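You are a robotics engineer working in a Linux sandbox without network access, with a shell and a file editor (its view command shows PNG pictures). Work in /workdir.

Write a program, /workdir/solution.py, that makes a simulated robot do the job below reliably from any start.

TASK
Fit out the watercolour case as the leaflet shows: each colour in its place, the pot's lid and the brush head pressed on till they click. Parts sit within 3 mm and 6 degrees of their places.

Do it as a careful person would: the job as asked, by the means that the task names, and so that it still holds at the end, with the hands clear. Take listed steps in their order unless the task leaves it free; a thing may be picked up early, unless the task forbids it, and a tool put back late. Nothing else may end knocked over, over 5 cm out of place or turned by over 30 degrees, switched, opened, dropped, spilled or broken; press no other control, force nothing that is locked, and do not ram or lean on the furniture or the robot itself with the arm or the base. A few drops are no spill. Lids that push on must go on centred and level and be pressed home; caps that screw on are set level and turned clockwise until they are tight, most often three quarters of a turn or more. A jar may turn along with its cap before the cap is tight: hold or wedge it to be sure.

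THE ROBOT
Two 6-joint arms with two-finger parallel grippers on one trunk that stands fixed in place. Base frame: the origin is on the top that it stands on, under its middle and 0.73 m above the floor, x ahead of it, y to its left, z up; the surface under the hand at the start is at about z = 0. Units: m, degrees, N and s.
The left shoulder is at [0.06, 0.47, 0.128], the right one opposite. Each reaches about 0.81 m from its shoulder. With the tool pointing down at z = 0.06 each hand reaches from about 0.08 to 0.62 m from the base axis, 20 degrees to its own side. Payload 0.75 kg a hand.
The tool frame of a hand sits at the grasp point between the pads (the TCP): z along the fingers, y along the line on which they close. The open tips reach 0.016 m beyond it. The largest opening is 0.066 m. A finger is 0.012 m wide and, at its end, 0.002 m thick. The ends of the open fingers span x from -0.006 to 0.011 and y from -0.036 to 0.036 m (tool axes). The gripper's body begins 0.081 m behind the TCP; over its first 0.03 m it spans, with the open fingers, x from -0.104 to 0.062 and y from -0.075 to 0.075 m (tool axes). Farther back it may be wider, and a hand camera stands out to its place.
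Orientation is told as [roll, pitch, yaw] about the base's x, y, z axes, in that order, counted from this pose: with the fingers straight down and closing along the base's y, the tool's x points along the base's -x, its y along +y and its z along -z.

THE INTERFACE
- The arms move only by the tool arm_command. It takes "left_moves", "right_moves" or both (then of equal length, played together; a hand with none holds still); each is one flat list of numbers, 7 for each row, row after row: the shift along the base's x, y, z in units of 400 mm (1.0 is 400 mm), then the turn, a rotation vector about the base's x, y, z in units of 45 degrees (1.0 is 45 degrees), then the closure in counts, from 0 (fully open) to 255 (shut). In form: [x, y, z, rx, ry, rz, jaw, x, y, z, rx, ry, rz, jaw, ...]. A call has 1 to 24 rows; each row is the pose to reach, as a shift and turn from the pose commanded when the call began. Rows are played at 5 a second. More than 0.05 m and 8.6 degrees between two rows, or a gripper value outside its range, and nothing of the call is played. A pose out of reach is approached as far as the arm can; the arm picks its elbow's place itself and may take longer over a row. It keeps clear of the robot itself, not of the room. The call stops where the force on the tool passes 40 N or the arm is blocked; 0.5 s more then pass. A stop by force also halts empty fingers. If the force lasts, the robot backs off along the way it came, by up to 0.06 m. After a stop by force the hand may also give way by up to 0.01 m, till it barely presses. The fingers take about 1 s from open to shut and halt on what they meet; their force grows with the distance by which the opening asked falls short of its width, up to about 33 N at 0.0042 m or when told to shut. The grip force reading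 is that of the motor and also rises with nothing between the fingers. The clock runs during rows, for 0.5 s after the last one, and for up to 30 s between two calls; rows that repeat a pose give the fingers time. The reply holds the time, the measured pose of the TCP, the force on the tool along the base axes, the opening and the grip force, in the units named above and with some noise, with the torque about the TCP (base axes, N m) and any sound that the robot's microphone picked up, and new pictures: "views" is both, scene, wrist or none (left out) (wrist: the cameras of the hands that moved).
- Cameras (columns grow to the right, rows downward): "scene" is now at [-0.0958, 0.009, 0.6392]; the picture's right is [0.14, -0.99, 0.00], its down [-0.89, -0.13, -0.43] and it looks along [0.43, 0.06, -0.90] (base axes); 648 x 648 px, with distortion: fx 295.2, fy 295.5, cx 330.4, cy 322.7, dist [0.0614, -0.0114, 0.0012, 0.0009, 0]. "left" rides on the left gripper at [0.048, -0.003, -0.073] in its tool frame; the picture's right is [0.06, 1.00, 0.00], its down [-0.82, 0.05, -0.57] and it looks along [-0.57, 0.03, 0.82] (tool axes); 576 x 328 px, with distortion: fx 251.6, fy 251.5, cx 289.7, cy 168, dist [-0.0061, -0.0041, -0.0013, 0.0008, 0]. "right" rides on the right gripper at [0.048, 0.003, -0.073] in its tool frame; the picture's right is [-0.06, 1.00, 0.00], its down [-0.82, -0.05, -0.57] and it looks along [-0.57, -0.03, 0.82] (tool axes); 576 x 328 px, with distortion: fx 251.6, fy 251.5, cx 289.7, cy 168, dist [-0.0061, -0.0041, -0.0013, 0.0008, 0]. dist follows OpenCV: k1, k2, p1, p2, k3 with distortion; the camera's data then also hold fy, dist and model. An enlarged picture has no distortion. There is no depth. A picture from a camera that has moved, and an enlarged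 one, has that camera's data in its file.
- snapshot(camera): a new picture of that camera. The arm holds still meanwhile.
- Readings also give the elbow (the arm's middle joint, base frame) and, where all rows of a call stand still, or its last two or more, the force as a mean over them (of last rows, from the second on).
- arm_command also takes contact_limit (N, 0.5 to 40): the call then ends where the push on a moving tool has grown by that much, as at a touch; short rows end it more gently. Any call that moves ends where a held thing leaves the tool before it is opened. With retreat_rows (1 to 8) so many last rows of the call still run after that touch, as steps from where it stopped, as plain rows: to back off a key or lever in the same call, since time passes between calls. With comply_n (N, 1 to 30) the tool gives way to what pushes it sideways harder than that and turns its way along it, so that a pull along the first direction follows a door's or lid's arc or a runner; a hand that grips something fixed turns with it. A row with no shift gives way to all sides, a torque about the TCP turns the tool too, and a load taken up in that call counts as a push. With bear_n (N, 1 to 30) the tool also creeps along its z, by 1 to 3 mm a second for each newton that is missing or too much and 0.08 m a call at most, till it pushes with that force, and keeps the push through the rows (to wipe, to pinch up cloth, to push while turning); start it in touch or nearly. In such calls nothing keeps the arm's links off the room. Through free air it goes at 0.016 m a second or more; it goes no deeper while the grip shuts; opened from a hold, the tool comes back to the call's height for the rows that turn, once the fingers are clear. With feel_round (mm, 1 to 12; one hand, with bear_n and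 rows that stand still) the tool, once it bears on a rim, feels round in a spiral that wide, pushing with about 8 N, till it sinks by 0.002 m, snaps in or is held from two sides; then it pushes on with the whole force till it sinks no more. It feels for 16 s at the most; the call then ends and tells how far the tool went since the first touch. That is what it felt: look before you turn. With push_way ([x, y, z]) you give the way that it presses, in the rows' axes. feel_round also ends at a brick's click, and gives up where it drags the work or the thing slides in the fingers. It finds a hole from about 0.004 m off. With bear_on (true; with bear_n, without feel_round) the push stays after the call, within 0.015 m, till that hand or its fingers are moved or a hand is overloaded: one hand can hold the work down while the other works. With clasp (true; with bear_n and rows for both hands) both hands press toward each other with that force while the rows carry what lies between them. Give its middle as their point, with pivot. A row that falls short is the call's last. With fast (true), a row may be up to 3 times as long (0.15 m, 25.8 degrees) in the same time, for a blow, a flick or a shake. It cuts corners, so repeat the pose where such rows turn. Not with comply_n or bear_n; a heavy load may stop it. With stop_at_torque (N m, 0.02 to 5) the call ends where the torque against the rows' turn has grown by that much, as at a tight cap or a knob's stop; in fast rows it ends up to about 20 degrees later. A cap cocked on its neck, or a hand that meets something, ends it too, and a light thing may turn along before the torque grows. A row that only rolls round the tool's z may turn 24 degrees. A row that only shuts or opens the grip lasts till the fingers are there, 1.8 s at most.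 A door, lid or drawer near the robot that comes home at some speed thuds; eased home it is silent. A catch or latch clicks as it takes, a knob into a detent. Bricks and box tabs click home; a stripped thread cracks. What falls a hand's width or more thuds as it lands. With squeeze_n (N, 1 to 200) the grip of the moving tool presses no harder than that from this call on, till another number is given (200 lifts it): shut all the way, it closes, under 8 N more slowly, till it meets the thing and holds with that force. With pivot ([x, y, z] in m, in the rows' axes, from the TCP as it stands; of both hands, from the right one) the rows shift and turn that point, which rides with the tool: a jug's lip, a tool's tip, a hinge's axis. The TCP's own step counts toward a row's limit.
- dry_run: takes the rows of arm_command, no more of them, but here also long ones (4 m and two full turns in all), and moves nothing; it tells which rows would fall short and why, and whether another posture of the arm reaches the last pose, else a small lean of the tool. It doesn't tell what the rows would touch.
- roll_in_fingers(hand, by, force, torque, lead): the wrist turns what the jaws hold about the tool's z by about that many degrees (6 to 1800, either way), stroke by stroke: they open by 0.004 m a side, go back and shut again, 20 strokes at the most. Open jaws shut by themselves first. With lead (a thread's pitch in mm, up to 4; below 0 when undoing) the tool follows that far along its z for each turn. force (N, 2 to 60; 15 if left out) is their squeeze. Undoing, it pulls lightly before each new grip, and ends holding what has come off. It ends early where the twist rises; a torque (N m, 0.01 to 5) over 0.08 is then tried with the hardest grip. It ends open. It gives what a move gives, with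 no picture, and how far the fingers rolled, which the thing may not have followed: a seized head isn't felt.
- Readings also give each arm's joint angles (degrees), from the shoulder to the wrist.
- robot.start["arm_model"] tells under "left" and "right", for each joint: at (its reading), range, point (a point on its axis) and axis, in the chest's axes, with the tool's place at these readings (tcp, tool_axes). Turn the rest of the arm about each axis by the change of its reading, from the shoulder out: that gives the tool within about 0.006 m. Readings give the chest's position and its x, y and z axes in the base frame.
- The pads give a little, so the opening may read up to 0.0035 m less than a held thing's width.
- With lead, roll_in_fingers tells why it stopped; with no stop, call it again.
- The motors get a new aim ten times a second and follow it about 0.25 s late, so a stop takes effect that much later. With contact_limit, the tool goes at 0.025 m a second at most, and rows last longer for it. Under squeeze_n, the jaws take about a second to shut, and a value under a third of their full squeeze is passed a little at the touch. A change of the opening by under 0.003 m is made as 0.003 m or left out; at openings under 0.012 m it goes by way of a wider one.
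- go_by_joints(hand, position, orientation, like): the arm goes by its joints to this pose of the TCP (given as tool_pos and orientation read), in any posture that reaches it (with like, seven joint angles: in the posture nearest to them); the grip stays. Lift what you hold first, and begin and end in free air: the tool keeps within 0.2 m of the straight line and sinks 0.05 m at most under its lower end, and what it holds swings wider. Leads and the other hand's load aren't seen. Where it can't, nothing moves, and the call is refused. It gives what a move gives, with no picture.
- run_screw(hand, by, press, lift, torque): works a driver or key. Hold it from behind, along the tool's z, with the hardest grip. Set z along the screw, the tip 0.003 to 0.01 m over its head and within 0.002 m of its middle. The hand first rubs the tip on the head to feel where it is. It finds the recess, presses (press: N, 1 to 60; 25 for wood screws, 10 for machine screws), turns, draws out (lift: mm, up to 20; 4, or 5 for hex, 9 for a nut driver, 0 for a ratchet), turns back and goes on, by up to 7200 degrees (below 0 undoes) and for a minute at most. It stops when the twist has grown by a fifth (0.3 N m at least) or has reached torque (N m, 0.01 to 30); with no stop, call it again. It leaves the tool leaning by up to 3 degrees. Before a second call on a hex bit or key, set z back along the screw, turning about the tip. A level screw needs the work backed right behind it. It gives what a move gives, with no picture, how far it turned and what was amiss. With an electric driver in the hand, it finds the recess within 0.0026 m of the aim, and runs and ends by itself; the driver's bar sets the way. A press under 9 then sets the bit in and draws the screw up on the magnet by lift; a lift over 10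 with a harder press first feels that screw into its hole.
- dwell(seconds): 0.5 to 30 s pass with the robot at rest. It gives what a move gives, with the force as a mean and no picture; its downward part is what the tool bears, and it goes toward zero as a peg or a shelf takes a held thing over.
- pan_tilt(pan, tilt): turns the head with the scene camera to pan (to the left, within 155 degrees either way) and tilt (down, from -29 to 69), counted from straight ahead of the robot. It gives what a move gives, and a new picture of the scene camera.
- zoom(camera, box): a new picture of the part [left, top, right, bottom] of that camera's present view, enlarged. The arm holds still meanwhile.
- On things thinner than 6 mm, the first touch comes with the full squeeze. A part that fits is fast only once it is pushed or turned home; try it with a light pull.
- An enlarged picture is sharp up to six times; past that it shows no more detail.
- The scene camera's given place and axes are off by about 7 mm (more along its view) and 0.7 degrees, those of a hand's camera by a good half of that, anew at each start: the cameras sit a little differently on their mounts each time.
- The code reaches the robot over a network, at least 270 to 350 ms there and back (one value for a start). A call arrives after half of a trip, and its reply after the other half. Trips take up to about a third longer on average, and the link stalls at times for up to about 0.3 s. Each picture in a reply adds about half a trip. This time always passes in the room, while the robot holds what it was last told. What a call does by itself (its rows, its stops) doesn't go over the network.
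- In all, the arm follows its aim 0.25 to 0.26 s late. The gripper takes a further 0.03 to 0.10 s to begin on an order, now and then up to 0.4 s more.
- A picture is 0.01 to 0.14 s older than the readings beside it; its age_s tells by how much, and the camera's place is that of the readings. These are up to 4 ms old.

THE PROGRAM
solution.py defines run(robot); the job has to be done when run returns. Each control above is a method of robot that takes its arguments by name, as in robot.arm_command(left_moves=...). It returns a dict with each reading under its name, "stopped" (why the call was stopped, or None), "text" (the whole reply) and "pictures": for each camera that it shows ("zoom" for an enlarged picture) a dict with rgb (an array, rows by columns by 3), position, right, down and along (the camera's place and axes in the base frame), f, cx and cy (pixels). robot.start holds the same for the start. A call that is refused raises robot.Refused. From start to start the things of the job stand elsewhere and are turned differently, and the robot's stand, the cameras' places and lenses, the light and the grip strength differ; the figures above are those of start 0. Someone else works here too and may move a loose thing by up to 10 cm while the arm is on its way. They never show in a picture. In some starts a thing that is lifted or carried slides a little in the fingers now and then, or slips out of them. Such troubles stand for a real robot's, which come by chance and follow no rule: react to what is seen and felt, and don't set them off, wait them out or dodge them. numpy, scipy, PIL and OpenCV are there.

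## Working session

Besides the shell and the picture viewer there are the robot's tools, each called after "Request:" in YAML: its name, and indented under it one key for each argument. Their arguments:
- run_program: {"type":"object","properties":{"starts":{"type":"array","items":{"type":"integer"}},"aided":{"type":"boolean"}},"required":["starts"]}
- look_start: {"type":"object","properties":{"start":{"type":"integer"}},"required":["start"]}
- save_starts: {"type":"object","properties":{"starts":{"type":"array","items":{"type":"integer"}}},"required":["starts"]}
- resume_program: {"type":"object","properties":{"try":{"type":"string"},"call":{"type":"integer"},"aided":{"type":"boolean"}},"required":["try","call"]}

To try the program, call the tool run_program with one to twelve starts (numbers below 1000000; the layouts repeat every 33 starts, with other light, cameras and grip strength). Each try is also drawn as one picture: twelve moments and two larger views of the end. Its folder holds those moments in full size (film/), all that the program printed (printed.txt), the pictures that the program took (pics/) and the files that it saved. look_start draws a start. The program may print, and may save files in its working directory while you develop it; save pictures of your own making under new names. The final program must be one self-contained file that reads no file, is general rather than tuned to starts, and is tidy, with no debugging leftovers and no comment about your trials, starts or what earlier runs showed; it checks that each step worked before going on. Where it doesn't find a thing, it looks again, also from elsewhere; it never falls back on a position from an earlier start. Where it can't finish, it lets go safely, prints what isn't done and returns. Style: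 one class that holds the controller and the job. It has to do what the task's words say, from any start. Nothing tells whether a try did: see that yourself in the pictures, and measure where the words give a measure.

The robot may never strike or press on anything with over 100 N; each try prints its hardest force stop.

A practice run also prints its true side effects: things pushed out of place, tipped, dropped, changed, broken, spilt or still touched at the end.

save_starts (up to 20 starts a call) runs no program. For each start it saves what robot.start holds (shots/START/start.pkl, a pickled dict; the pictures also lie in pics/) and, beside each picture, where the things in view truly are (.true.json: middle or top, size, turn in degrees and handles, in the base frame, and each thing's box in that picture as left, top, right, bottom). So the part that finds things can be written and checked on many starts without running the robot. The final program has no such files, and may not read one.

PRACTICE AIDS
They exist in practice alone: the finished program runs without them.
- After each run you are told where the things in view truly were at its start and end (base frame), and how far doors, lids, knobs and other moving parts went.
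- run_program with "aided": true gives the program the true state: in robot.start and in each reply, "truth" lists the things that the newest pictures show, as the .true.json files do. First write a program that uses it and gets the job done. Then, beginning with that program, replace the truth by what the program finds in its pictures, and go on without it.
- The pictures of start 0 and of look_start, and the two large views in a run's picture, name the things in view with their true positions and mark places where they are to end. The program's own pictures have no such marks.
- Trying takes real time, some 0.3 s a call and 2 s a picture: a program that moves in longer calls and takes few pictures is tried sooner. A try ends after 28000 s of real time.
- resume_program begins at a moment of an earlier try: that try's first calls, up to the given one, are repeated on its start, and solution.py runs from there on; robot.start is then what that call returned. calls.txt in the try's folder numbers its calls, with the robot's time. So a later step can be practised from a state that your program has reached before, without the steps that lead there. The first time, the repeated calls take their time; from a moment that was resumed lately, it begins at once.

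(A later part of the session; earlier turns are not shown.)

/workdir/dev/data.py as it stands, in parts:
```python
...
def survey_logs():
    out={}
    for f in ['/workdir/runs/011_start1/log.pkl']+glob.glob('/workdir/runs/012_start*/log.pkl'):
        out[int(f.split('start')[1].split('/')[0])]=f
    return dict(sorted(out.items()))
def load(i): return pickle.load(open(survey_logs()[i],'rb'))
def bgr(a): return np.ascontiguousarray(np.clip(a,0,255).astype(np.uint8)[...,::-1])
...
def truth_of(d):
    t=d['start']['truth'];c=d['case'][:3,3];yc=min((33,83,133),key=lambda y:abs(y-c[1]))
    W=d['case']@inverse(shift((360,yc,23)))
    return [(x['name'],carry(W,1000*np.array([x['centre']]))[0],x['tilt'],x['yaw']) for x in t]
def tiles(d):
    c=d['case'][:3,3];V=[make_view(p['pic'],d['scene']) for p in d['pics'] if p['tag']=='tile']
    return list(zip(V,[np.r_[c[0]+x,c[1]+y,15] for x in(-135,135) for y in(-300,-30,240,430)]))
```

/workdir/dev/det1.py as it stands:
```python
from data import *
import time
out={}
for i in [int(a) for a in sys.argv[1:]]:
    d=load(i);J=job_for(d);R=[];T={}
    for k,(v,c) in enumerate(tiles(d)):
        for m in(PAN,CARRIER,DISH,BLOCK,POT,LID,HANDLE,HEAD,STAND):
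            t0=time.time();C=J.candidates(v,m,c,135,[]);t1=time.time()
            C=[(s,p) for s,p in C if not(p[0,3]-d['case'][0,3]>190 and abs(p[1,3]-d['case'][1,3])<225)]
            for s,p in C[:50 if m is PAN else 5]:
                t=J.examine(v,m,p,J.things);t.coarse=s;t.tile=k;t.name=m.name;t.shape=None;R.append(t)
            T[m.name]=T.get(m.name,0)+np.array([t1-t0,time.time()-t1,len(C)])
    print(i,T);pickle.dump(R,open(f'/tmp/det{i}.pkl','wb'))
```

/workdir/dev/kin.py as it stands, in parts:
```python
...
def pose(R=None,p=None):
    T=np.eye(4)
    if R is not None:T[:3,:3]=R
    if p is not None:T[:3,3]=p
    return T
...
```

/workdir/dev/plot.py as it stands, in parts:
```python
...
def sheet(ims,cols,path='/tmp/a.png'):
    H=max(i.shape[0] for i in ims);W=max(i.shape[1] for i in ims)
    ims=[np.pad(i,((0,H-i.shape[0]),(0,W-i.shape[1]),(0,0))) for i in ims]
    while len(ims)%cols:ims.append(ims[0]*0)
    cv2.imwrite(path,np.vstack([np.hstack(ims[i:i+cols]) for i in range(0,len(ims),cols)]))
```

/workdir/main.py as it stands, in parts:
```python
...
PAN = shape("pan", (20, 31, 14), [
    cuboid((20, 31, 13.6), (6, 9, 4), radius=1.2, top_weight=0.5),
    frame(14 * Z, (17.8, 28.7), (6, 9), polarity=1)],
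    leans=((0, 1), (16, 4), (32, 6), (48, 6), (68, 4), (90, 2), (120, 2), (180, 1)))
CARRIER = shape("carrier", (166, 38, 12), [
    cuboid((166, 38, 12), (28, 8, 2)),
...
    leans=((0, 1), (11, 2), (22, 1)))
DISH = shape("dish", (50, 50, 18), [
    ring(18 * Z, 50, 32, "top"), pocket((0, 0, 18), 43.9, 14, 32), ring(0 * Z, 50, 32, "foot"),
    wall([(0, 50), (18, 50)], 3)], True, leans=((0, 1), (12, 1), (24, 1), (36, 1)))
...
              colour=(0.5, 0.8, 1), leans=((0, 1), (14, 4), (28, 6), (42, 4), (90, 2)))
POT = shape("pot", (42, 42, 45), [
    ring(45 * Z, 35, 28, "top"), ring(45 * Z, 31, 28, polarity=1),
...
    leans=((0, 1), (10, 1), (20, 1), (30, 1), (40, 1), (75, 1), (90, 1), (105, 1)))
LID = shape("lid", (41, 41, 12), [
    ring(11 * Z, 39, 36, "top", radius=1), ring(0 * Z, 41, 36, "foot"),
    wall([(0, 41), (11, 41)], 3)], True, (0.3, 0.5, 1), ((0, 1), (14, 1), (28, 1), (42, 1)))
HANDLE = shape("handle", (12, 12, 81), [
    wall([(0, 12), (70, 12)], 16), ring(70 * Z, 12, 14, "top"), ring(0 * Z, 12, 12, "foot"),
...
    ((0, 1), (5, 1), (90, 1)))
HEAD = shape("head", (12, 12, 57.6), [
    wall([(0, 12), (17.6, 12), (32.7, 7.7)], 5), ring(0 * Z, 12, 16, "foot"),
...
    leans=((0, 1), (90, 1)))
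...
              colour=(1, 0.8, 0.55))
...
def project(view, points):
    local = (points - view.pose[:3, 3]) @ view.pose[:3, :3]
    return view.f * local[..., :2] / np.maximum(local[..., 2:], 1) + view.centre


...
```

```bash
cd /workdir; export OMP_NUM_THREADS=1 OPENBLAS_NUM_THREADS=1; (python dev/det1.py 1 2 3 6 >/dev/null & python dev/det1.py 8 9 10 11 >/dev/null; wait); cat > dev/det2.py <<'E'
from data import *
M={m.name:m for m in(PAN,CARRIER,DISH,BLOCK,POT,LID,HANDLE,HEAD,STAND)}
ims=[];TT={};FF={}
for i in survey_logs():
    d=load(i);R=pickle.load(open(f'/tmp/det{i}.pkl','rb'));tr=truth_of(d);V=tiles(d)
    kind=lambda n:'carrier' if 'carrier' in n else 'pan' if 'pan' in n else n.split()[-1]
    for n,p,tilt,yaw in tr:
        C=[t for t in R if t.name==kind(n) and np.linalg.norm(t.pose[:3,3]-p)<18 and t.share>.7]
        if not C:print(i,n,'MISSING',tilt);continue
        t=max(C,key=lambda t:t.score);e=t.pose[:3,3]-p;tl=np.degrees(np.arccos(t.pose[2,2]))
        TT.setdefault(kind(n),[]).append([t.coarse,t.match,*e])
        if t.score<.65 or np.abs(e).max()>2 or abs(tl-tilt)>4:print(i,n,'c%.2f m%.2f mis%.1f'%(t.coarse,t.match,t.misfit),e,tilt,round(tl))
    for t in R:
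        if t.name in('pan','carrier','dish','block') and t.share>.7 and not any(kind(n)==t.name and np.linalg.norm(t.pose[:3,3]-p)<18 for n,p,_,_ in tr):FF.setdefault(t.name,[]).append((round(t.score,2),round(t.coarse,2),i,*(t.pose[:2,3]-d['case'][:2,3]).round().tolist()))
    print(i,[(n,[round(float(t.score),2) for t in sorted([t for t in R if t.name==n and t.share>.6],key=lambda t:-t.score)[:4]]) for n in('pot','lid','handle','head','stand')])
for k in TT:
    a=np.array(TT[k]);print(k,a.min(0)[:2],np.median(a,0),a.std(0));print([tuple(map(float,x)) for x in sorted(FF[k])[::-1][:8]])
E
python dev/det2.py
```

```text
1 purple paint pan c0.67 m0.84 mis0.0 [0.23 0.98 0.01] 0 180
1 blue paint pan c0.66 m0.85 mis0.0 [-0.05  0.86  0.01] 0 180
1 teal paint pan c0.78 m0.90 mis0.0 [0.18 1.08 0.02] 0 180
1 green paint pan c0.71 m0.78 mis0.0 [0.02 0.89 0.01] 0 180
1 beige paint pan c0.82 m0.84 mis0.6 [-1.08  0.23  7.09] 0 61
1 grey paint pan c0.74 m0.88 mis1.0 [-4.25 -2.49 10.36] 0 42
1 black paint pan c0.76 m0.61 mis0.0 [-0.3   0.6   0.01] 0 0
1 blotting block MISSING 0
1 [('pot', [0.86, 0.85, 0.59, 0.59]), ('lid', [0.89, 0.75, 0.72, 0.67]), ('handle', [0.69, 0.65, 0.65, 0.59]), ('head', [0.91, 0.91, 0.57, 0.57]), ('stand', [0.8, 0.54, 0.54, 0.5])]
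2 pan carrier c0.66 m0.68 mis1.2 [-5.5   0.32  3.64] 8 11
2 yellow paint pan c0.77 m0.57 mis0.0 [-0.02  0.45  0.02] 0 0
2 blue paint pan c0.80 m0.72 mis0.4 [-3.07 -4.16 11.54] 0 67
2 green paint pan c0.63 m0.70 mis0.0 [0.27 0.99 0.01] 0 180
2 grey paint pan c0.71 m0.74 mis0.5 [-0.78 -0.7   2.19] 0 6
2 blotting block c0.75 m0.49 mis0.0 [-0.63 -1.09  0.64] 16 18
2 [('pot', [0.86, 0.64, 0.57, 0.56]), ('lid', [0.8, 0.79, 0.78, 0.78]), ('handle', [0.68, 0.6, 0.59, 0.59]), ('head', [0.95, 0.95, 0.55, 0.55]), ('stand', [0.8, 0.52, 0.49, 0.45])]
3 pan carrier c0.72 m0.58 mis0.8 [-7.15  7.41  3.83] 7 11
3 yellow paint pan c0.73 m0.76 mis0.0 [-0.83  0.82  0.  ] 0 180
3 orange paint pan c0.75 m0.82 mis0.0 [-0.02  1.02  0.01] 0 180
3 pink paint pan c0.73 m0.78 mis0.0 [-0.13  0.75  0.02] 0 180
3 beige paint pan c0.74 m0.79 mis0.0 [-0.57  0.81  0.01] 0 180
3 grey paint pan c0.79 m0.64 mis0.3 [-3.06 -0.29 10.26] 0 54
3 black paint pan c0.76 m0.69 mis0.3 [-1.5   0.92  1.28] 0 4
3 [('pot', [0.86, 0.85, 0.62, 0.6]), ('lid', [0.83, 0.8, 0.78, 0.77]), ('handle', [0.67, 0.64, 0.61, 0.61]), ('head', [0.94, 0.94, 0.6, 0.58]), ('stand', [0.79, 0.58, 0.57, 0.53])]
4 pan carrier c0.69 m0.55 mis0.0 [-6.36  3.7   5.82] 8 12
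4 yellow paint pan c0.81 m0.70 mis0.1 [1.98 0.48 5.27] 0 69
4 teal paint pan c0.75 m0.67 mis0.1 [-1.7   1.78  1.96] 0 11
4 green paint pan c0.78 m0.89 mis0.9 [-5.28 -0.62 10.3 ] 0 42
4 beige paint pan c0.80 m0.86 mis0.2 [-4.61  0.49 10.51] 0 68
4 [('pot', [0.85, 0.64, 0.6, 0.59]), ('lid', [0.81, 0.79, 0.78, 0.77]), ('handle', [0.63, 0.61, 0.61, 0.61]), ('head', [0.95, 0.95, 0.62, 0.6]), ('stand', [0.75, 0.49, 0.49, 0.48])]
5 yellow paint pan c0.79 m0.67 mis0.0 [-7.17 -6.62  6.21] 36 48
5 pink paint pan c0.82 m0.66 mis0.2 [0.08 0.58 1.3 ] 0 4
5 purple paint pan c0.50 m0.66 mis0.0 [ 12.39 -10.66   4.9 ] 26 49
5 blue paint pan c0.64 m0.58 mis0.0 [0.5  1.   0.01] 90 90
5 green paint pan c0.72 m0.82 mis0.0 [-0.05  0.44  0.01] 0 180
5 beige paint pan c0.72 m0.67 mis1.6 [-3.41 -2.3  12.47] 0 72
5 brown paint pan c0.75 m0.80 mis0.1 [-0.91 -0.33  7.27] 0 32
5 grey paint pan c0.75 m0.83 mis0.0 [-0.36  0.27  0.02] 0 180
5 [('pot', [0.88, 0.67, 0.51, 0.5]), ('lid', [0.87, 0.76, 0.74, 0.7]), ('handle', [0.67, 0.66, 0.56, 0.54]), ('head', [0.91, 0.91, 0.56, 0.55]), ('stand', [0.85, 0.55, 0.54, 0.47])]
6 pan carrier MISSING 12
6 purple paint pan c0.84 m0.90 mis0.3 [-5.09 -0.01 10.64] 0 119
6 teal paint pan c0.81 m0.81 mis0.0 [-0.3   0.78  0.01] 0 180
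6 green paint pan c0.82 m0.69 mis0.2 [-1.57 -1.3  10.47] 0 122
6 brown paint pan c0.70 m0.80 mis0.0 [-0.42  0.74  0.02] 0 180
6 grey paint pan c0.76 m0.79 mis0.0 [0.05 0.96 0.01] 0 180
6 blotting block MISSING 0
6 [('pot', [0.86, 0.69, 0.64, 0.64]), ('lid', [0.86, 0.7, 0.67, 0.66]), ('handle', [0.65, 0.6, 0.56, 0.54]), ('head', [0.91, 0.91, 0.6, 0.59]), ('stand', [0.82, 0.48, 0.47, 0.45])]
7 pan carrier c0.61 m0.63 mis1.9 [-9.61  1.49  6.45] 6 11
7 yellow paint pan c0.78 m0.61 mis0.0 [-0.48  0.45  0.02] 0 0
7 orange paint pan c0.80 m0.77 mis0.0 [-0.37  0.48  0.01] 0 180
7 pink paint pan c0.72 m0.75 mis0.0 [-0.62  0.38  0.01] 0 180
7 purple paint pan c0.75 m0.75 mis0.0 [-0.82  0.06  0.01] 0 180
7 blue paint pan MISSING 0
7 teal paint pan c0.73 m0.87 mis0.9 [-5.05 -1.16 10.11] 0 41
7 green paint pan c0.88 m0.83 mis0.2 [-0.22  0.32  6.77] 0 49
7 brown paint pan c0.76 m0.74 mis2.2 [-3.19  2.13  2.99] 36 28
7 grey paint pan c0.68 m0.85 mis0.0 [-0.15  0.74  0.01] 0 180
7 black paint pan c0.74 m0.72 mis0.4 [-1.68  1.87  7.47] 0 31
7 blotting block MISSING 16
7 [('pot', [0.92, 0.67, 0.56, 0.51]), ('lid', [0.93, 0.77, 0.7, 0.7]), ('handle', [0.68, 0.62, 0.61, 0.61]), ('head', [0.94, 0.94, 0.57, 0.55]), ('stand', [0.78, 0.55, 0.53, 0.51])]
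8 pan carrier c0.62 m0.42 mis0.5 [-9.53  1.8   7.19] 5 9
8 yellow paint pan c0.73 m0.80 mis0.1 [-1.71 -1.15  9.53] 0 50
8 red paint pan c0.69 m0.64 mis0.0 [-0.65 -0.08  0.01] 0 180
8 pink paint pan c0.76 m0.89 mis0.0 [0.06 0.47 0.  ] 0 180
8 purple paint pan c0.75 m0.76 mis0.3 [-0.66  0.9   1.38] 0 6
8 teal paint pan c0.68 m0.91 mis0.5 [-1.46 -1.9  10.56] 0 51
8 beige paint pan c0.77 m0.81 mis0.0 [-0.23  0.46  0.01] 0 180
8 grey paint pan c0.64 m0.79 mis0.0 [-0.72 -0.29  0.01] 0 180
8 black paint pan c0.72 m0.75 mis0.0 [-0.51  0.56  0.  ] 0 180
8 blotting block MISSING 18
8 [('pot', [0.86, 0.86, 0.56, 0.56]), ('lid', [0.81, 0.74, 0.74, 0.71]), ('handle', [0.73, 0.61, 0.57, 0.54]), ('head', [0.92, 0.92, 0.63, 0.54]), ('stand', [0.79, 0.53, 0.51, 0.5])]
9 yellow paint pan c0.69 m0.58 mis0.0 [-0.33  0.57 -0.  ] 0 0
9 orange paint pan c0.73 m0.52 mis0.2 [ 0.33 -0.71  2.01] 39 53
9 pink paint pan c0.67 m0.75 mis0.0 [-0.41  0.4   0.01] 0 180
9 blue paint pan c0.82 m0.82 mis0.4 [-1.93 -2.18 10.13] 0 49
9 teal paint pan c0.68 m0.73 mis0.0 [-0.03  0.69  0.  ] 0 180
9 green paint pan c0.65 m0.65 mis0.0 [-0.34  0.65  0.01] 0 0
9 beige paint pan c0.70 m0.75 mis0.0 [ 0.98 -1.69  5.09] 0 46
9 grey paint pan c0.82 m0.91 mis0.2 [-0.22  0.73  5.86] 0 61
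9 black paint pan c0.60 m0.79 mis0.6 [3.18 6.53 7.19] 90 46
9 blotting block MISSING 0
9 [('pot', [0.87, 0.85, 0.67, 0.62]), ('lid', [0.84, 0.81, 0.77, 0.76]), ('handle', [0.72, 0.69, 0.68, 0.66]), ('head', [0.95, 0.95, 0.59, 0.57]), ('stand', [0.78, 0.76, 0.76, 0.73])]
10 orange paint pan c0.65 m0.79 mis0.0 [-0.22  0.18  0.02] 0 180
10 pink paint pan c0.81 m0.76 mis1.1 [-3.3  -3.93 10.81] 0 45
10 purple paint pan c0.63 m0.59 mis0.0 [-0.32  0.05  0.02] 0 0
10 teal paint pan c0.76 m0.72 mis1.5 [-4.01 -5.15 11.42] 0 48
10 beige paint pan c0.74 m0.58 mis0.1 [4.6  0.82 1.55] 0 68
10 grey paint pan c0.74 m0.78 mis0.0 [-0.57  0.24  0.01] 0 180
10 blotting block MISSING 0
10 [('pot', [0.88, 0.88, 0.75, 0.66]), ('lid', [0.94, 0.92, 0.69, 0.64]), ('handle', [0.74, 0.7, 0.69, 0.69]), ('head', [0.95, 0.94, 0.63, 0.58]), ('stand', [0.8, 0.54, 0.51, 0.46])]
11 yellow paint pan c0.79 m0.86 mis2.3 [-2.72 -3.77 11.57] 0 50
11 orange paint pan c0.85 m0.86 mis0.7 [-2.   -1.42 10.82] 0 51
11 pink paint pan c0.75 m0.80 mis0.2 [-2.42 -1.01  9.42] 0 46
11 blue paint pan c0.80 m0.81 mis0.4 [-2.3  -1.28 10.79] 0 75
11 teal paint pan c0.71 m0.69 mis0.2 [-1.29 -1.29  2.18] 0 10
11 beige paint pan c0.57 m0.58 mis0.6 [-1.66 -0.07  2.19] 0 6
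11 [('pot', [0.86, 0.86, 0.62, 0.54]), ('lid', [0.8, 0.78, 0.77, 0.76]), ('handle', [0.62, 0.6, 0.59, 0.57]), ('head', [0.9, 0.9, 0.61, 0.59]), ('stand', [0.8, 0.52, 0.47, 0.47])]
33 pan carrier c0.81 m0.63 mis0.5 [-1.7   1.03  0.12] 21 19
33 red paint pan c0.83 m0.77 mis0.0 [-0.4   0.48  0.02] 0 180
33 pink paint pan c0.70 m0.75 mis0.0 [-0.91 -0.46  0.03] 0 180
33 beige paint pan c0.71 m0.60 mis0.5 [-0.53  0.5   1.68] 0 5
33 black paint pan c0.72 m0.75 mis0.0 [-0.53  0.64  0.01] 0 180
33 blotting block MISSING 0
33 [('pot', [0.71, 0.71, 0.7, 0.65]), ('lid', [0.92, 0.8, 0.65, 0.64]), ('handle', [0.63, 0.61, 0.57, 0.55]), ('head', [0.94, 0.94, 0.68, 0.66]), ('stand', [0.78, 0.55, 0.5, 0.48])]
carrier [0.56 0.42] [0.69 0.79 0.16 0.4  0.18] [0.05 0.11 3.29 1.58 2.25]
[(0.7, 0.5, 33.0, 152.0, -182.0), (0.68, 0.53, 33.0, 153.0, -130.0), (0.67, 0.69, 33.0, -174.0, -330.0), (0.64, 0.58, 10.0, 46.0, -240.0), (0.62, 0.58, 6.0, 49.0, -239.0), (0.6, 0.67, 3.0, 148.0, -287.0), (0.59, 0.6, 5.0, 46.0, -240.0), (0.56, 0.74, 11.0, -146.0, 36.0)]
pan [0.5  0.52] [ 0.73  0.76 -0.33  0.48  0.03] [0.06 0.08 1.76 1.6  3.68]
[(0.9, 0.8, 4.0, -138.0, 48.0), (0.9, 0.8, 3.0, -137.0, 48.0), (0.89, 0.72, 7.0, 167.0, 411.0), (0.89, 0.55, 9.0, -8.0, -189.0), (0.87, 0.73, 4.0, -147.0, 48.0), (0.86, 0.78, 4.0, -141.0, -38.0), (0.86, 0.72, 3.0, -147.0, 48.0), (0.85, 0.72, 7.0, 167.0, 412.0)]
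dish [0.51 0.76] [0.79 0.81 0.32 0.43 0.03] [0.09 0.03 0.09 0.27 0.01]
[(0.57, 0.49, 6.0, -71.0, 82.0), (0.54, 0.53, 3.0, 166.0, -160.0), (0.54, 0.52, 3.0, 165.0, -119.0), (0.53, 0.54, 4.0, 169.0, -344.0), (0.53, 0.52, 3.0, 166.0, -125.0), (0.52, 0.54, 4.0, 185.0, -324.0), (0.52, 0.53, 4.0, 196.0, -301.0), (0.51, 0.53, 5.0, 156.0, 120.0)]
block [0.61 0.49] [0.74 0.81 0.49 0.48 0.05] [0.05 0.15 0.5  0.77 0.37]
[(0.92, 0.81, 4.0, -144.0, -13.0), (0.86, 0.8, 33.0, 144.0, -151.0), (0.86, 0.8, 4.0, -144.0, 8.0), (0.86, 0.79, 4.0, -144.0, 8.0), (0.85, 0.77, 4.0, 187.0, -325.0), (0.84, 0.75, 5.0, 109.0, -260.0), (0.82, 0.74, 5.0, 40.0, -235.0), (0.81, 0.89, 33.0, -177.0, -300.0)]
```

```bash
cd /workdir; cat > dev/det3.py <<'E'
from data import *
ims=[]
for i in (5,9,1,11):
    d=load(i);tr=truth_of(d);V=tiles(d)
    for n,p,tilt,yaw in tr:
        if 'paint' not in n:continue
        v,c=min(V,key=lambda a:np.abs(a[1]-p)[:2].max())
        uv=project(v,p);im=cv2.getRectSubPix(v.rgb,(70,70),tuple(map(float,uv)))
        im=cv2.resize(bgr(im*1.2),None,fx=2.3,fy=2.3,interpolation=cv2.INTER_CUBIC);cv2.putText(im,f'{n[:6]} {tilt}',(2,12),0,.45,(0,0,255));ims.append(im)
sheet(ims,12)
E
python dev/det3.py
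```

```text
(no output)
```

View /tmp/a.png

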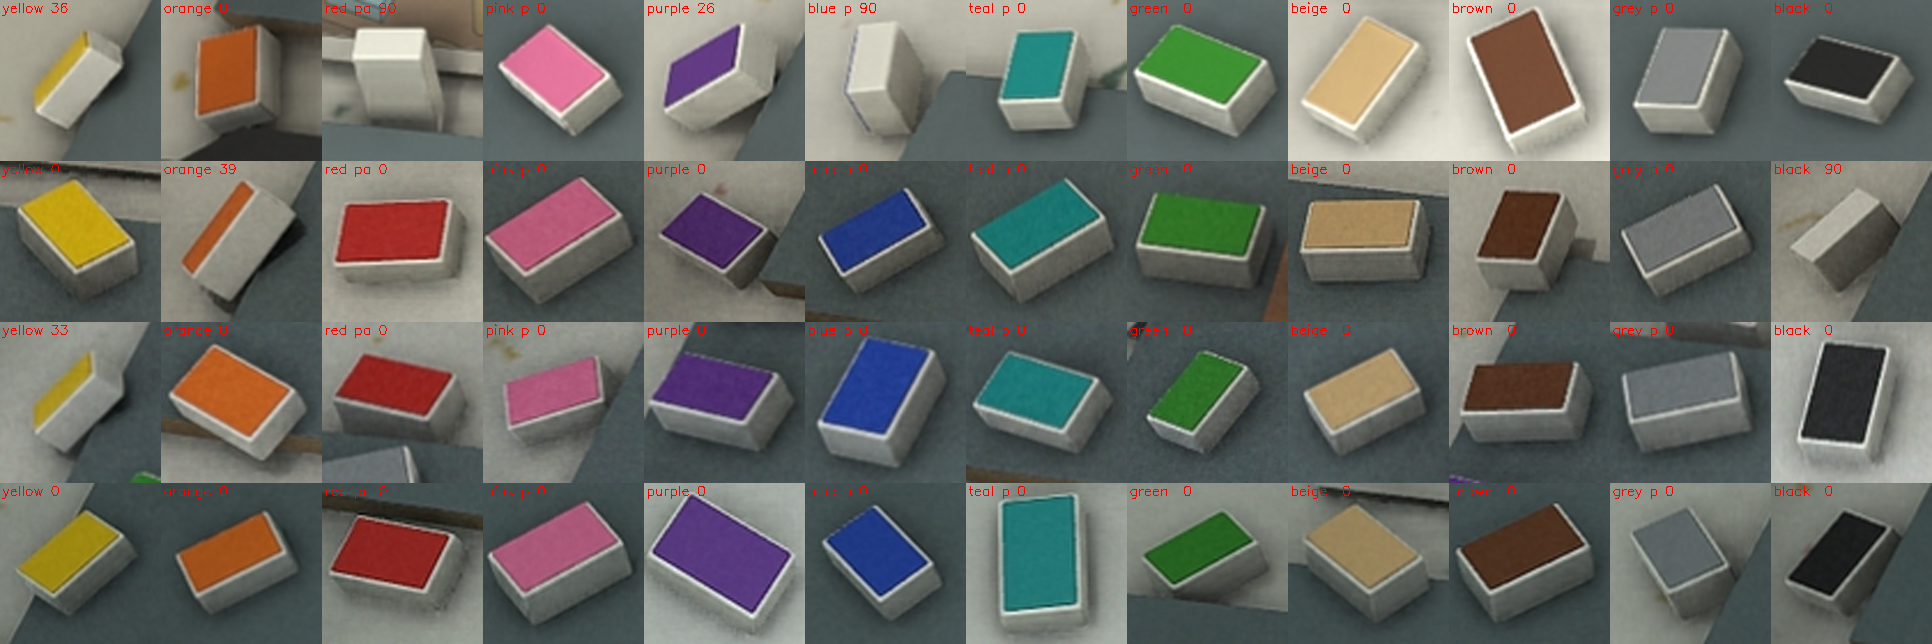

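```bash
cd /workdir && ls -la . src dev && cat build.sh && cat src/a_geom.py src/b_shapes.py
```

```text
.:
total 84
drwxr-xr-x  9 agent agent  4096 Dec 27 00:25 .
drwxr-xr-x 22 root  root   4096 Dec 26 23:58 ..
drwxr-xr-x  2 agent agent  4096 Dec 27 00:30 __pycache__
-rwxr-xr-x  1 agent agent    54 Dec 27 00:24 build.sh
drwxr-xr-x  3 agent agent  4096 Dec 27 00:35 dev
-rw-r--r--  1 agent agent 36079 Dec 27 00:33 main.py
-rw-r--r--  1 agent agent   525 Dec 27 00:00 mont.py
drwxr-xr-x  2 agent agent  4096 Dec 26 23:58 pics
drwxr-xr-x 25 agent agent  4096 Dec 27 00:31 runs
drwxr-xr-x 14 agent agent  4096 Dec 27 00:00 shots
-rw-r--r--  1 agent agent  1204 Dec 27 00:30 solution.py
drwxr-xr-x  2 agent agent  4096 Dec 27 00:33 src
drwxr-xr-x  3 agent agent  4096 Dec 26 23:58 start0

dev:
total 116
drwxr-xr-x 3 agent agent 4096 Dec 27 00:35 .
drwxr-xr-x 9 agent agent 4096 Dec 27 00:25 ..
drwxr-xr-x 2 agent agent 4096 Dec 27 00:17 __pycache__
-rw-r--r-- 1 agent agent 2236 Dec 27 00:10 armfit.py
-rw-r--r-- 1 agent agent 1970 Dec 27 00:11 armfit2.py
-rw-r--r-- 1 agent agent 1248 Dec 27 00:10 ba.py
-rw-r--r-- 1 agent agent 1121 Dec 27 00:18 body.py
-rw-r--r-- 1 agent agent 1292 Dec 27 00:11 cal0.pkl
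-rw-r--r-- 1 agent agent 1702 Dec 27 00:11 cal0.py
-rw-r--r-- 1 agent agent 1292 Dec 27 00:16 cal1.pkl
-rw-r--r-- 1 agent agent 1308 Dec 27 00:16 cal1.py
-rw-r--r-- 1 agent agent 3309 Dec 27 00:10 casefit.py
-rw-r--r-- 1 agent agent 2049 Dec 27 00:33 data.py
-rw-r--r-- 1 agent agent  690 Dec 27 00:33 det1.py
-rw-r--r-- 1 agent agent 1393 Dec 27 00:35 det2.py
-rw-r--r-- 1 agent agent  460 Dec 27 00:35 det3.py
-rw-r--r-- 1 agent agent  775 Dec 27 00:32 fing2.py
-rw-r--r-- 1 agent agent 2600 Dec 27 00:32 fing3.py
-rw-r--r-- 1 agent agent 1743 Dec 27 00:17 fingfit.py
-rw-r--r-- 1 agent agent 3494 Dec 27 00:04 kin.py
-rw-r--r-- 1 agent agent 4195 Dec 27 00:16 partfit.py
-rw-r--r-- 1 agent agent 1612 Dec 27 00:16 partfit2.py
-rw-r--r-- 1 agent agent 1354 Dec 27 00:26 plot.py
-rw-r--r-- 1 agent agent  278 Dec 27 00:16 scene0.pkl
-rw-r--r-- 1 agent agent 2056 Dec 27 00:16 scenefit.py
-rw-r--r-- 1 agent agent 2547 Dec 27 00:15 shp.py
-rw-r--r-- 1 agent agent 4312 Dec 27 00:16 vis.py

src:
total 56
drwxr-xr-x 2 agent agent  4096 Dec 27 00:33 .
drwxr-xr-x 9 agent agent  4096 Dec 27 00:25 ..
-rw-r--r-- 1 agent agent  5012 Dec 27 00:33 a_geom.py
-rw-r--r-- 1 agent agent  8114 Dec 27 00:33 b_shapes.py
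-rw-r--r-- 1 agent agent 11168 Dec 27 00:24 c_vision.py
-rw-r--r-- 1 agent agent   995 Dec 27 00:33 d_gripper.py
-rw-r--r-- 1 agent agent  7330 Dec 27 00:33 e_job.py
-rw-r--r-- 1 agent agent  3422 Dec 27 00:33 f_detect.py
-rw-r--r-- 1 agent agent    38 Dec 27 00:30 z_run.py
#!/bin/bash
cd /workdir; cat src/[a-z]_*.py > main.py
"""Fits out the watercolour case with two arms, a scene camera and two hand cameras.

Every part has an edge model that is searched for and fitted in enlarged pictures. Cameras and
arms are calibrated on the case. A part is measured just before it is gripped, again in the hand
together with its place, and once more after it is let go. Lengths are in mm, angles in radians.
"""
from types import SimpleNamespace

import cv2
import numpy as np
from numpy.lib.stride_tricks import sliding_window_view
from scipy.optimize import least_squares, linear_sum_assignment
from scipy.spatial.transform import Rotation

DEG = np.pi / 180
X, Y, Z = np.eye(3)


# ---------------------------------------------------------------- rigid motions

def unit(v):
    return v / (np.linalg.norm(v, axis=-1, keepdims=True) + 1e-12)


def rigid(rotation=np.eye(3), place=np.zeros(3)):
    """Poses (4 x 4) from rotation matrices and places; leading axes broadcast."""
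    lead = np.broadcast_shapes(np.shape(rotation)[:-2], np.shape(place)[:-1])
    pose = np.zeros(lead + (4, 4))
    pose[..., :3, :3], pose[..., :3, 3], pose[..., 3, 3] = rotation, place, 1
    return pose


def shift(place):
    return rigid(place=place)


def turn(axis, angle=1.0):
    """Poses turned by the rotation vectors axis * angle."""
    vector = np.asarray(axis, float) * np.asarray(angle, float)[..., None]
    matrices = Rotation.from_rotvec(vector.reshape(-1, 3)).as_matrix()
    return rigid(matrices.reshape(vector.shape + (3,)))


def inverse(pose):
    back = np.swapaxes(pose[..., :3, :3], -1, -2)
    return rigid(back, -(back @ pose[..., :3, 3:])[..., 0])


def spin(pose, vectors):
    return vectors @ np.swapaxes(pose[..., :3, :3], -1, -2)


def carry(pose, points):
    return spin(pose, points) + pose[..., None, :3, 3]


def nudged(pose, step):
    """The pose shifted by step[:3] and turned about its own origin by step[3:], in outer axes."""
    return rigid(turn(step[3:])[:3, :3] @ pose[:3, :3], pose[:3, 3] + step[:3])


def gap(pose, base):
    """The step that nudges base into pose."""
    rotation = Rotation.from_matrix(pose[:3, :3] @ base[:3, :3].T)
    return np.r_[pose[:3, 3] - base[:3, 3], rotation.as_rotvec()]


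def angle_between(a, b):
    return np.arccos(np.clip((unit(a) * unit(b)).sum(-1), -1, 1))


def lies_flat(pose):
    """Whether one of the pose's axes is upright."""
    return np.abs(pose[..., 2, :3]).max(-1) > np.cos(2 * DEG)


def all_pairs(first, second):
    """Every pose of first followed by every pose of second."""
    return (first.reshape(-1, 1, 4, 4) @ second.reshape(1, -1, 4, 4)).reshape(-1, 4, 4)


def grid(*axes):
    return np.stack(np.meshgrid(*axes, indexing="ij"), -1).reshape(-1, len(axes)).astype(float)


# ---------------------------------------------------------------- arm kinematics

def arm_links(model, chest):
    """Link sizes and joint ranges from the robot's arm model, for joints about z, y, y, z, y, z."""
    moving = [0, 1, 3, 4, 5, 6]
    points, axes = 1000 * np.array(model["point"])[moving], np.array(model["axis"])[moving]
    fore = points[4] - points[2]
    hand = 1000 * np.array(model["tcp"]) - points[4]
    signs = np.sign([axes[0, 2], 1, 1, axes[3] @ fore, 1, axes[5] @ hand])
    upper = points[2] - points[1]
    pitch = DEG * model["at"][1]
    upper_lean = np.arcsin(upper @ np.cross(axes[1], Z) / np.linalg.norm(upper)) - pitch
    return SimpleNamespace(
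        shoulder=1000 * np.array(chest) + points[1], upper=np.linalg.norm(upper),
        upper_lean=upper_lean, fore=np.linalg.norm(fore), hand=np.linalg.norm(hand),
        limits=np.sort(DEG * np.array(model["range"])[moving] * signs[:, None]))


def forward(links, q):
    """Tool poses for joint angles q (..., 6)."""
    q = np.moveaxis(np.asarray(q, float), -1, 0)
    waist = turn(Z, q[0])
    upper, fore = waist @ turn(Y, q[1] + links.upper_lean), waist @ turn(Y, q[1] + q[2])
    tool = fore @ turn(Z, q[3]) @ turn(Y, q[4]) @ turn(Z, q[5])
    tool[..., :3, 3] = (links.shoulder + links.upper * upper[..., :3, 2]
                        + links.fore * fore[..., :3, 2] + links.hand * tool[..., :3, 2])
    return tool


def backward(links, tool):
    """Joint angles with the elbow up and the wrist bent down; out of reach the arm is straight."""
    x, y, z = np.moveaxis(tool[..., :3, 3] - links.hand * tool[..., :3, 2] - links.shoulder, -1, 0)
    waist, out = np.arctan2(y, x), np.hypot(x, y)
    span, slope = np.hypot(out, z), np.arctan2(out, z)
    a, b = links.upper, links.fore
    upper = slope - np.arccos(np.clip((a * a + span ** 2 - b * b) / (2 * a * span), -1, 1))
    fore = slope + np.arccos(np.clip((b * b + span ** 2 - a * a) / (2 * b * span), -1, 1))
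    w = turn(Y, -fore) @ turn(Z, -waist) @ tool
    shoulder = upper - links.upper_lean
    return np.stack([waist, shoulder, fore - shoulder, np.arctan2(w[..., 1, 2], w[..., 0, 2]),
                     np.arccos(np.clip(w[..., 2, 2], -1, 1)),
                     np.arctan2(w[..., 2, 1], -w[..., 2, 0])], -1)


# ---------------------------------------------------------------- edge models
# A row of an edge table: point, direction, the normals of the two faces that meet there, radius
# of rounding, side and slope (for the outline of a round wall), weight, and polarity (1 where
# the inside of a loop is known to be darker).

def edge_rows(points, direction, faces, radius=0, side=0, slope=0, weight=1, polarity=0):
    vectors = [np.broadcast_to(v, points.shape) for v in (points, direction, *faces)]
    numbers = [np.broadcast_to(n, len(points)) for n in (radius, side, slope, weight, polarity)]
    return np.column_stack(vectors + numbers).astype(float)


def meeting_faces(kind, out):
    return {"flat": (Z, Z), "top": (Z, out), "foot": (-Z, out), "floor": (-out, -out)}[kind]


def line(a, b, count, faces=(Z, Z), **traits):
    a, b = np.array(a, float), np.array(b, float)
    along = (np.arange(count) + 0.9) / (count + 0.8)
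    return edge_rows(a + along[:, None] * (b - a), unit(b - a), faces, **traits)


def frame(centre, size, counts, kind="flat", **traits):
    """A level rectangle, run through anticlockwise."""
    corners = centre + np.array([[-1, -1, 0], [1, -1, 0], [1, 1, 0], [-1, 1, 0]]) * [*size, 0] / 2
    return np.vstack([line(corners[i], corners[(i + 1) % 4], counts[i % 2],
                           meeting_faces(kind, out), **traits)
                      for i, out in enumerate((-Y, X, Y, -X))])


def ring(centre, diameter, count, kind="flat", **traits):
    out = turn(Z, (np.arange(count) + 0.5) * 2 * np.pi / count)[:, :3, 0]
    return edge_rows(centre + out * diameter / 2, np.cross(Z, out), meeting_faces(kind, out),
                     **traits)


def cuboid(size, counts, radius=0, top_weight=1):
    x, y, z = np.array(size) - 2 * radius
    uprights = [line((a * x / 2, b * y / 2, radius), (a * x / 2, b * y / 2, radius + z), counts[2],
                     (a * X, b * Y), radius=radius) for a in (1, -1) for b in (1, -1)]
    return np.vstack([frame((radius + z) * Z, (x, y), counts, "top", radius=radius,
                            weight=top_weight),
                      frame(radius * Z, (x, y), counts, "foot", radius=radius), *uprights])


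def wall(profile, count):
    """Both outlines of a round wall with this profile of (height, diameter) pairs."""
    rows, along = [], (np.arange(count) + 0.7) / (count + 0.4)
    for (z0, d0), (z1, d1) in zip(profile, profile[1:]):
        rows += [edge_rows(np.outer(z0 + along * (z1 - z0), Z), Z, (Z, Z), side=side,
                           radius=(d0 + along * (d1 - d0)) / 2, slope=(d1 - d0) / (z1 - z0) / 2)
                 for side in (1, -1)]
    return np.vstack(rows)


def pocket(centre, size, depth, counts):
    """Rim and floor of a rectangular hollow or, if size is one number, of a round one."""
    loop = ring if np.isscalar(size) else frame
    return np.vstack([loop(np.array(centre, float), size, counts),
                      loop(centre - depth * Z, size, counts, "floor", weight=0.7)])


def outline(edges, eye):
    """Points, directions and weights (0 if unseen) of the edges for eyes in the model's frame."""
    point, direction, face_a, face_b = (edges[:, i:i + 3] for i in (0, 3, 6, 9))
    radius, side, slope, weight = edges[:, 12:16].T
    sight = eye[..., None, :] - point
    ray = unit(sight)
    facing_a, facing_b = (ray * face_a).sum(-1), (ray * face_b).sum(-1)
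    crease = np.minimum(facing_a, facing_b) > 0
    middle, grazing = unit(face_a + face_b), unit(np.cross(direction, ray))
    grazing *= np.sign((grazing * middle).sum(-1))[..., None]
    out = np.where(crease[..., None], middle, grazing)
    seen = weight * (np.maximum(facing_a, facing_b) > 0.03) * np.where(crease & (radius > 0), 0.2, 1)
    direction = np.broadcast_to(direction, out.shape).copy()
    k = side != 0
    if k.any():
        level = sight[..., k, :] * [1, 1, 0]
        cos = (slope[k] * sight[..., k, 2] + radius[k]) / (np.linalg.norm(level, axis=-1) + 1e-9)
        cos = np.clip(cos, -1, 1)[..., None]
        out[..., k, :] = unit(level) * cos + np.cross(Z, unit(level)) * side[k, None] * np.sqrt(1 - cos ** 2)
        direction[..., k, :] = Z + slope[k, None] * out[..., k, :]
        seen[..., k] = weight[k] * (np.abs(cos[..., 0]) < 0.9)
    return point + radius[:, None] * out, direction, seen


def shape(name, size, edges, is_round=False, colour=(1, 1, 1), leans=((0, 1),)):
    """A model whose origin is the middle of its bounding box; edges are given from its foot.

    leans lists the ways it is looked for: (degrees off upright, number of directions).
    """
    edges, half = np.vstack(edges), np.array(size) / 2
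    edges[:, 2] -= half[2]
    hull = grid(*[np.linspace(-1, 1, 3 + int(h / 6)) for h in half])
    hull = hull[np.abs(hull).max(1) == 1]
    if is_round:
        hull[:, :2] = unit(hull[:, :2]) * np.abs(hull[:, :2]).max(1, keepdims=True)
    return SimpleNamespace(name=name, half=half, edges=edges, hull=hull * half, is_round=is_round,
                           colour=np.array(colour), leans=leans)


def attitudes(model, cell):
    """Turned poses to look for a model in, so close together that one fits within about a cell."""
    steps = int(np.pi * np.linalg.norm(model.half[:2 + model.is_round]) / cell / 1.9) + 1
    poses = []
    for degrees, count in model.leans:
        leaning = turn(turn(Z, np.arange(count) * np.pi / count)[:, :3, 0], DEG * degrees)
        yaws = 2 * steps if 0 < degrees < 180 else 1 if model.is_round else steps
        poses.append(all_pairs(turn(Z, np.arange(yaws) * np.pi / steps), leaning))
    return np.concatenate(poses)


CELL_PITCH, CELL_DEPTH = 26.0, 4.5
BOARD = shape("board", (320, 820, 12), [frame(12 * Z, (320, 820), (10, 24))])
CASE = shape("case", (189.8, 271.5, 22), [
    cuboid((189.8, 271.5, 22), (20, 28, 1)),
    pocket((60.8, 38.2, 22), (40, 168.6), 4.7, (6, 22)),
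    pocket((0.7, 38.2, 22), (40, 168.6), 4.7, (6, 22)),
    pocket((-57.7, 88.5, 22), 51.6, 6.2, 28),
    pocket((-57.8, 12.1, 22), (34.2, 52.3), 7, (6, 9)),
    pocket((52.7, -92.5, 22), 43.1, 11.5, 28),
    ring((-42.6, -92.6, 22), 12.6, 14),
    frame((-77.6, -85.6, 22), (14.3, 50.5), (3, 8))])
PAN = shape("pan", (20, 31, 14), [
    cuboid((20, 31, 13.6), (6, 9, 4), radius=1.2, top_weight=0.5),
    frame(14 * Z, (17.8, 28.7), (6, 9), polarity=1)],
    leans=((0, 1), (16, 4), (32, 6), (48, 6), (68, 4), (90, 2), (120, 2), (180, 1)))
CARRIER = shape("carrier", (166, 38, 12), [
    cuboid((166, 38, 12), (28, 8, 2)),
    *[pocket(((i - 2.5) * CELL_PITCH, 0, 12), (21.6, 32.8), CELL_DEPTH, (3, 4)) for i in range(6)]],
    leans=((0, 1), (11, 2), (22, 1)))
DISH = shape("dish", (50, 50, 18), [
    ring(18 * Z, 50, 32, "top"), pocket((0, 0, 18), 43.9, 14, 32), ring(0 * Z, 50, 32, "foot"),
    wall([(0, 50), (18, 50)], 3)], True, leans=((0, 1), (12, 1), (24, 1), (36, 1)))
BLOCK = shape("block", (50, 32, 22), [cuboid((50, 32, 22), (12, 8, 5), radius=3.1)],
              colour=(0.5, 0.8, 1), leans=((0, 1), (14, 4), (28, 6), (42, 4), (90, 2)))
POT = shape("pot", (42, 42, 45), [
    ring(45 * Z, 35, 28, "top"), ring(45 * Z, 31, 28, polarity=1),
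    ring(2 * Z, 38, 28, "foot", radius=2), wall([(3, 42), (30, 42)], 7)], True,
    leans=((0, 1), (10, 1), (20, 1), (30, 1), (40, 1), (75, 1), (90, 1), (105, 1)))
LID = shape("lid", (41, 41, 12), [
    ring(11 * Z, 39, 36, "top", radius=1), ring(0 * Z, 41, 36, "foot"),
    wall([(0, 41), (11, 41)], 3)], True, (0.3, 0.5, 1), ((0, 1), (14, 1), (28, 1), (42, 1)))
HANDLE = shape("handle", (12, 12, 81), [
    wall([(0, 12), (70, 12)], 16), ring(70 * Z, 12, 14, "top"), ring(0 * Z, 12, 12, "foot"),
    wall([(71, 6), (80, 6)], 3), ring(81 * Z, 3.8, 6, "top")], True, (1, 0.75, 0.2),
    ((0, 1), (5, 1), (90, 1)))
HEAD = shape("head", (12, 12, 57.6), [
    wall([(0, 12), (17.6, 12), (32.7, 7.7)], 5), ring(0 * Z, 12, 16, "foot"),
    wall([(32.7, 7.7), (38.7, 8.4), (44.7, 7), (50.7, 4.4), (57.6, 0.6)], 2)], True,
    leans=((0, 1), (90, 1)))
STAND = shape("stand", (40, 40, 15.5), [cuboid((40, 40, 15.5), (8, 8, 2)), ring(15.5 * Z, 14, 12)],
              colour=(1, 0.8, 0.55))
```

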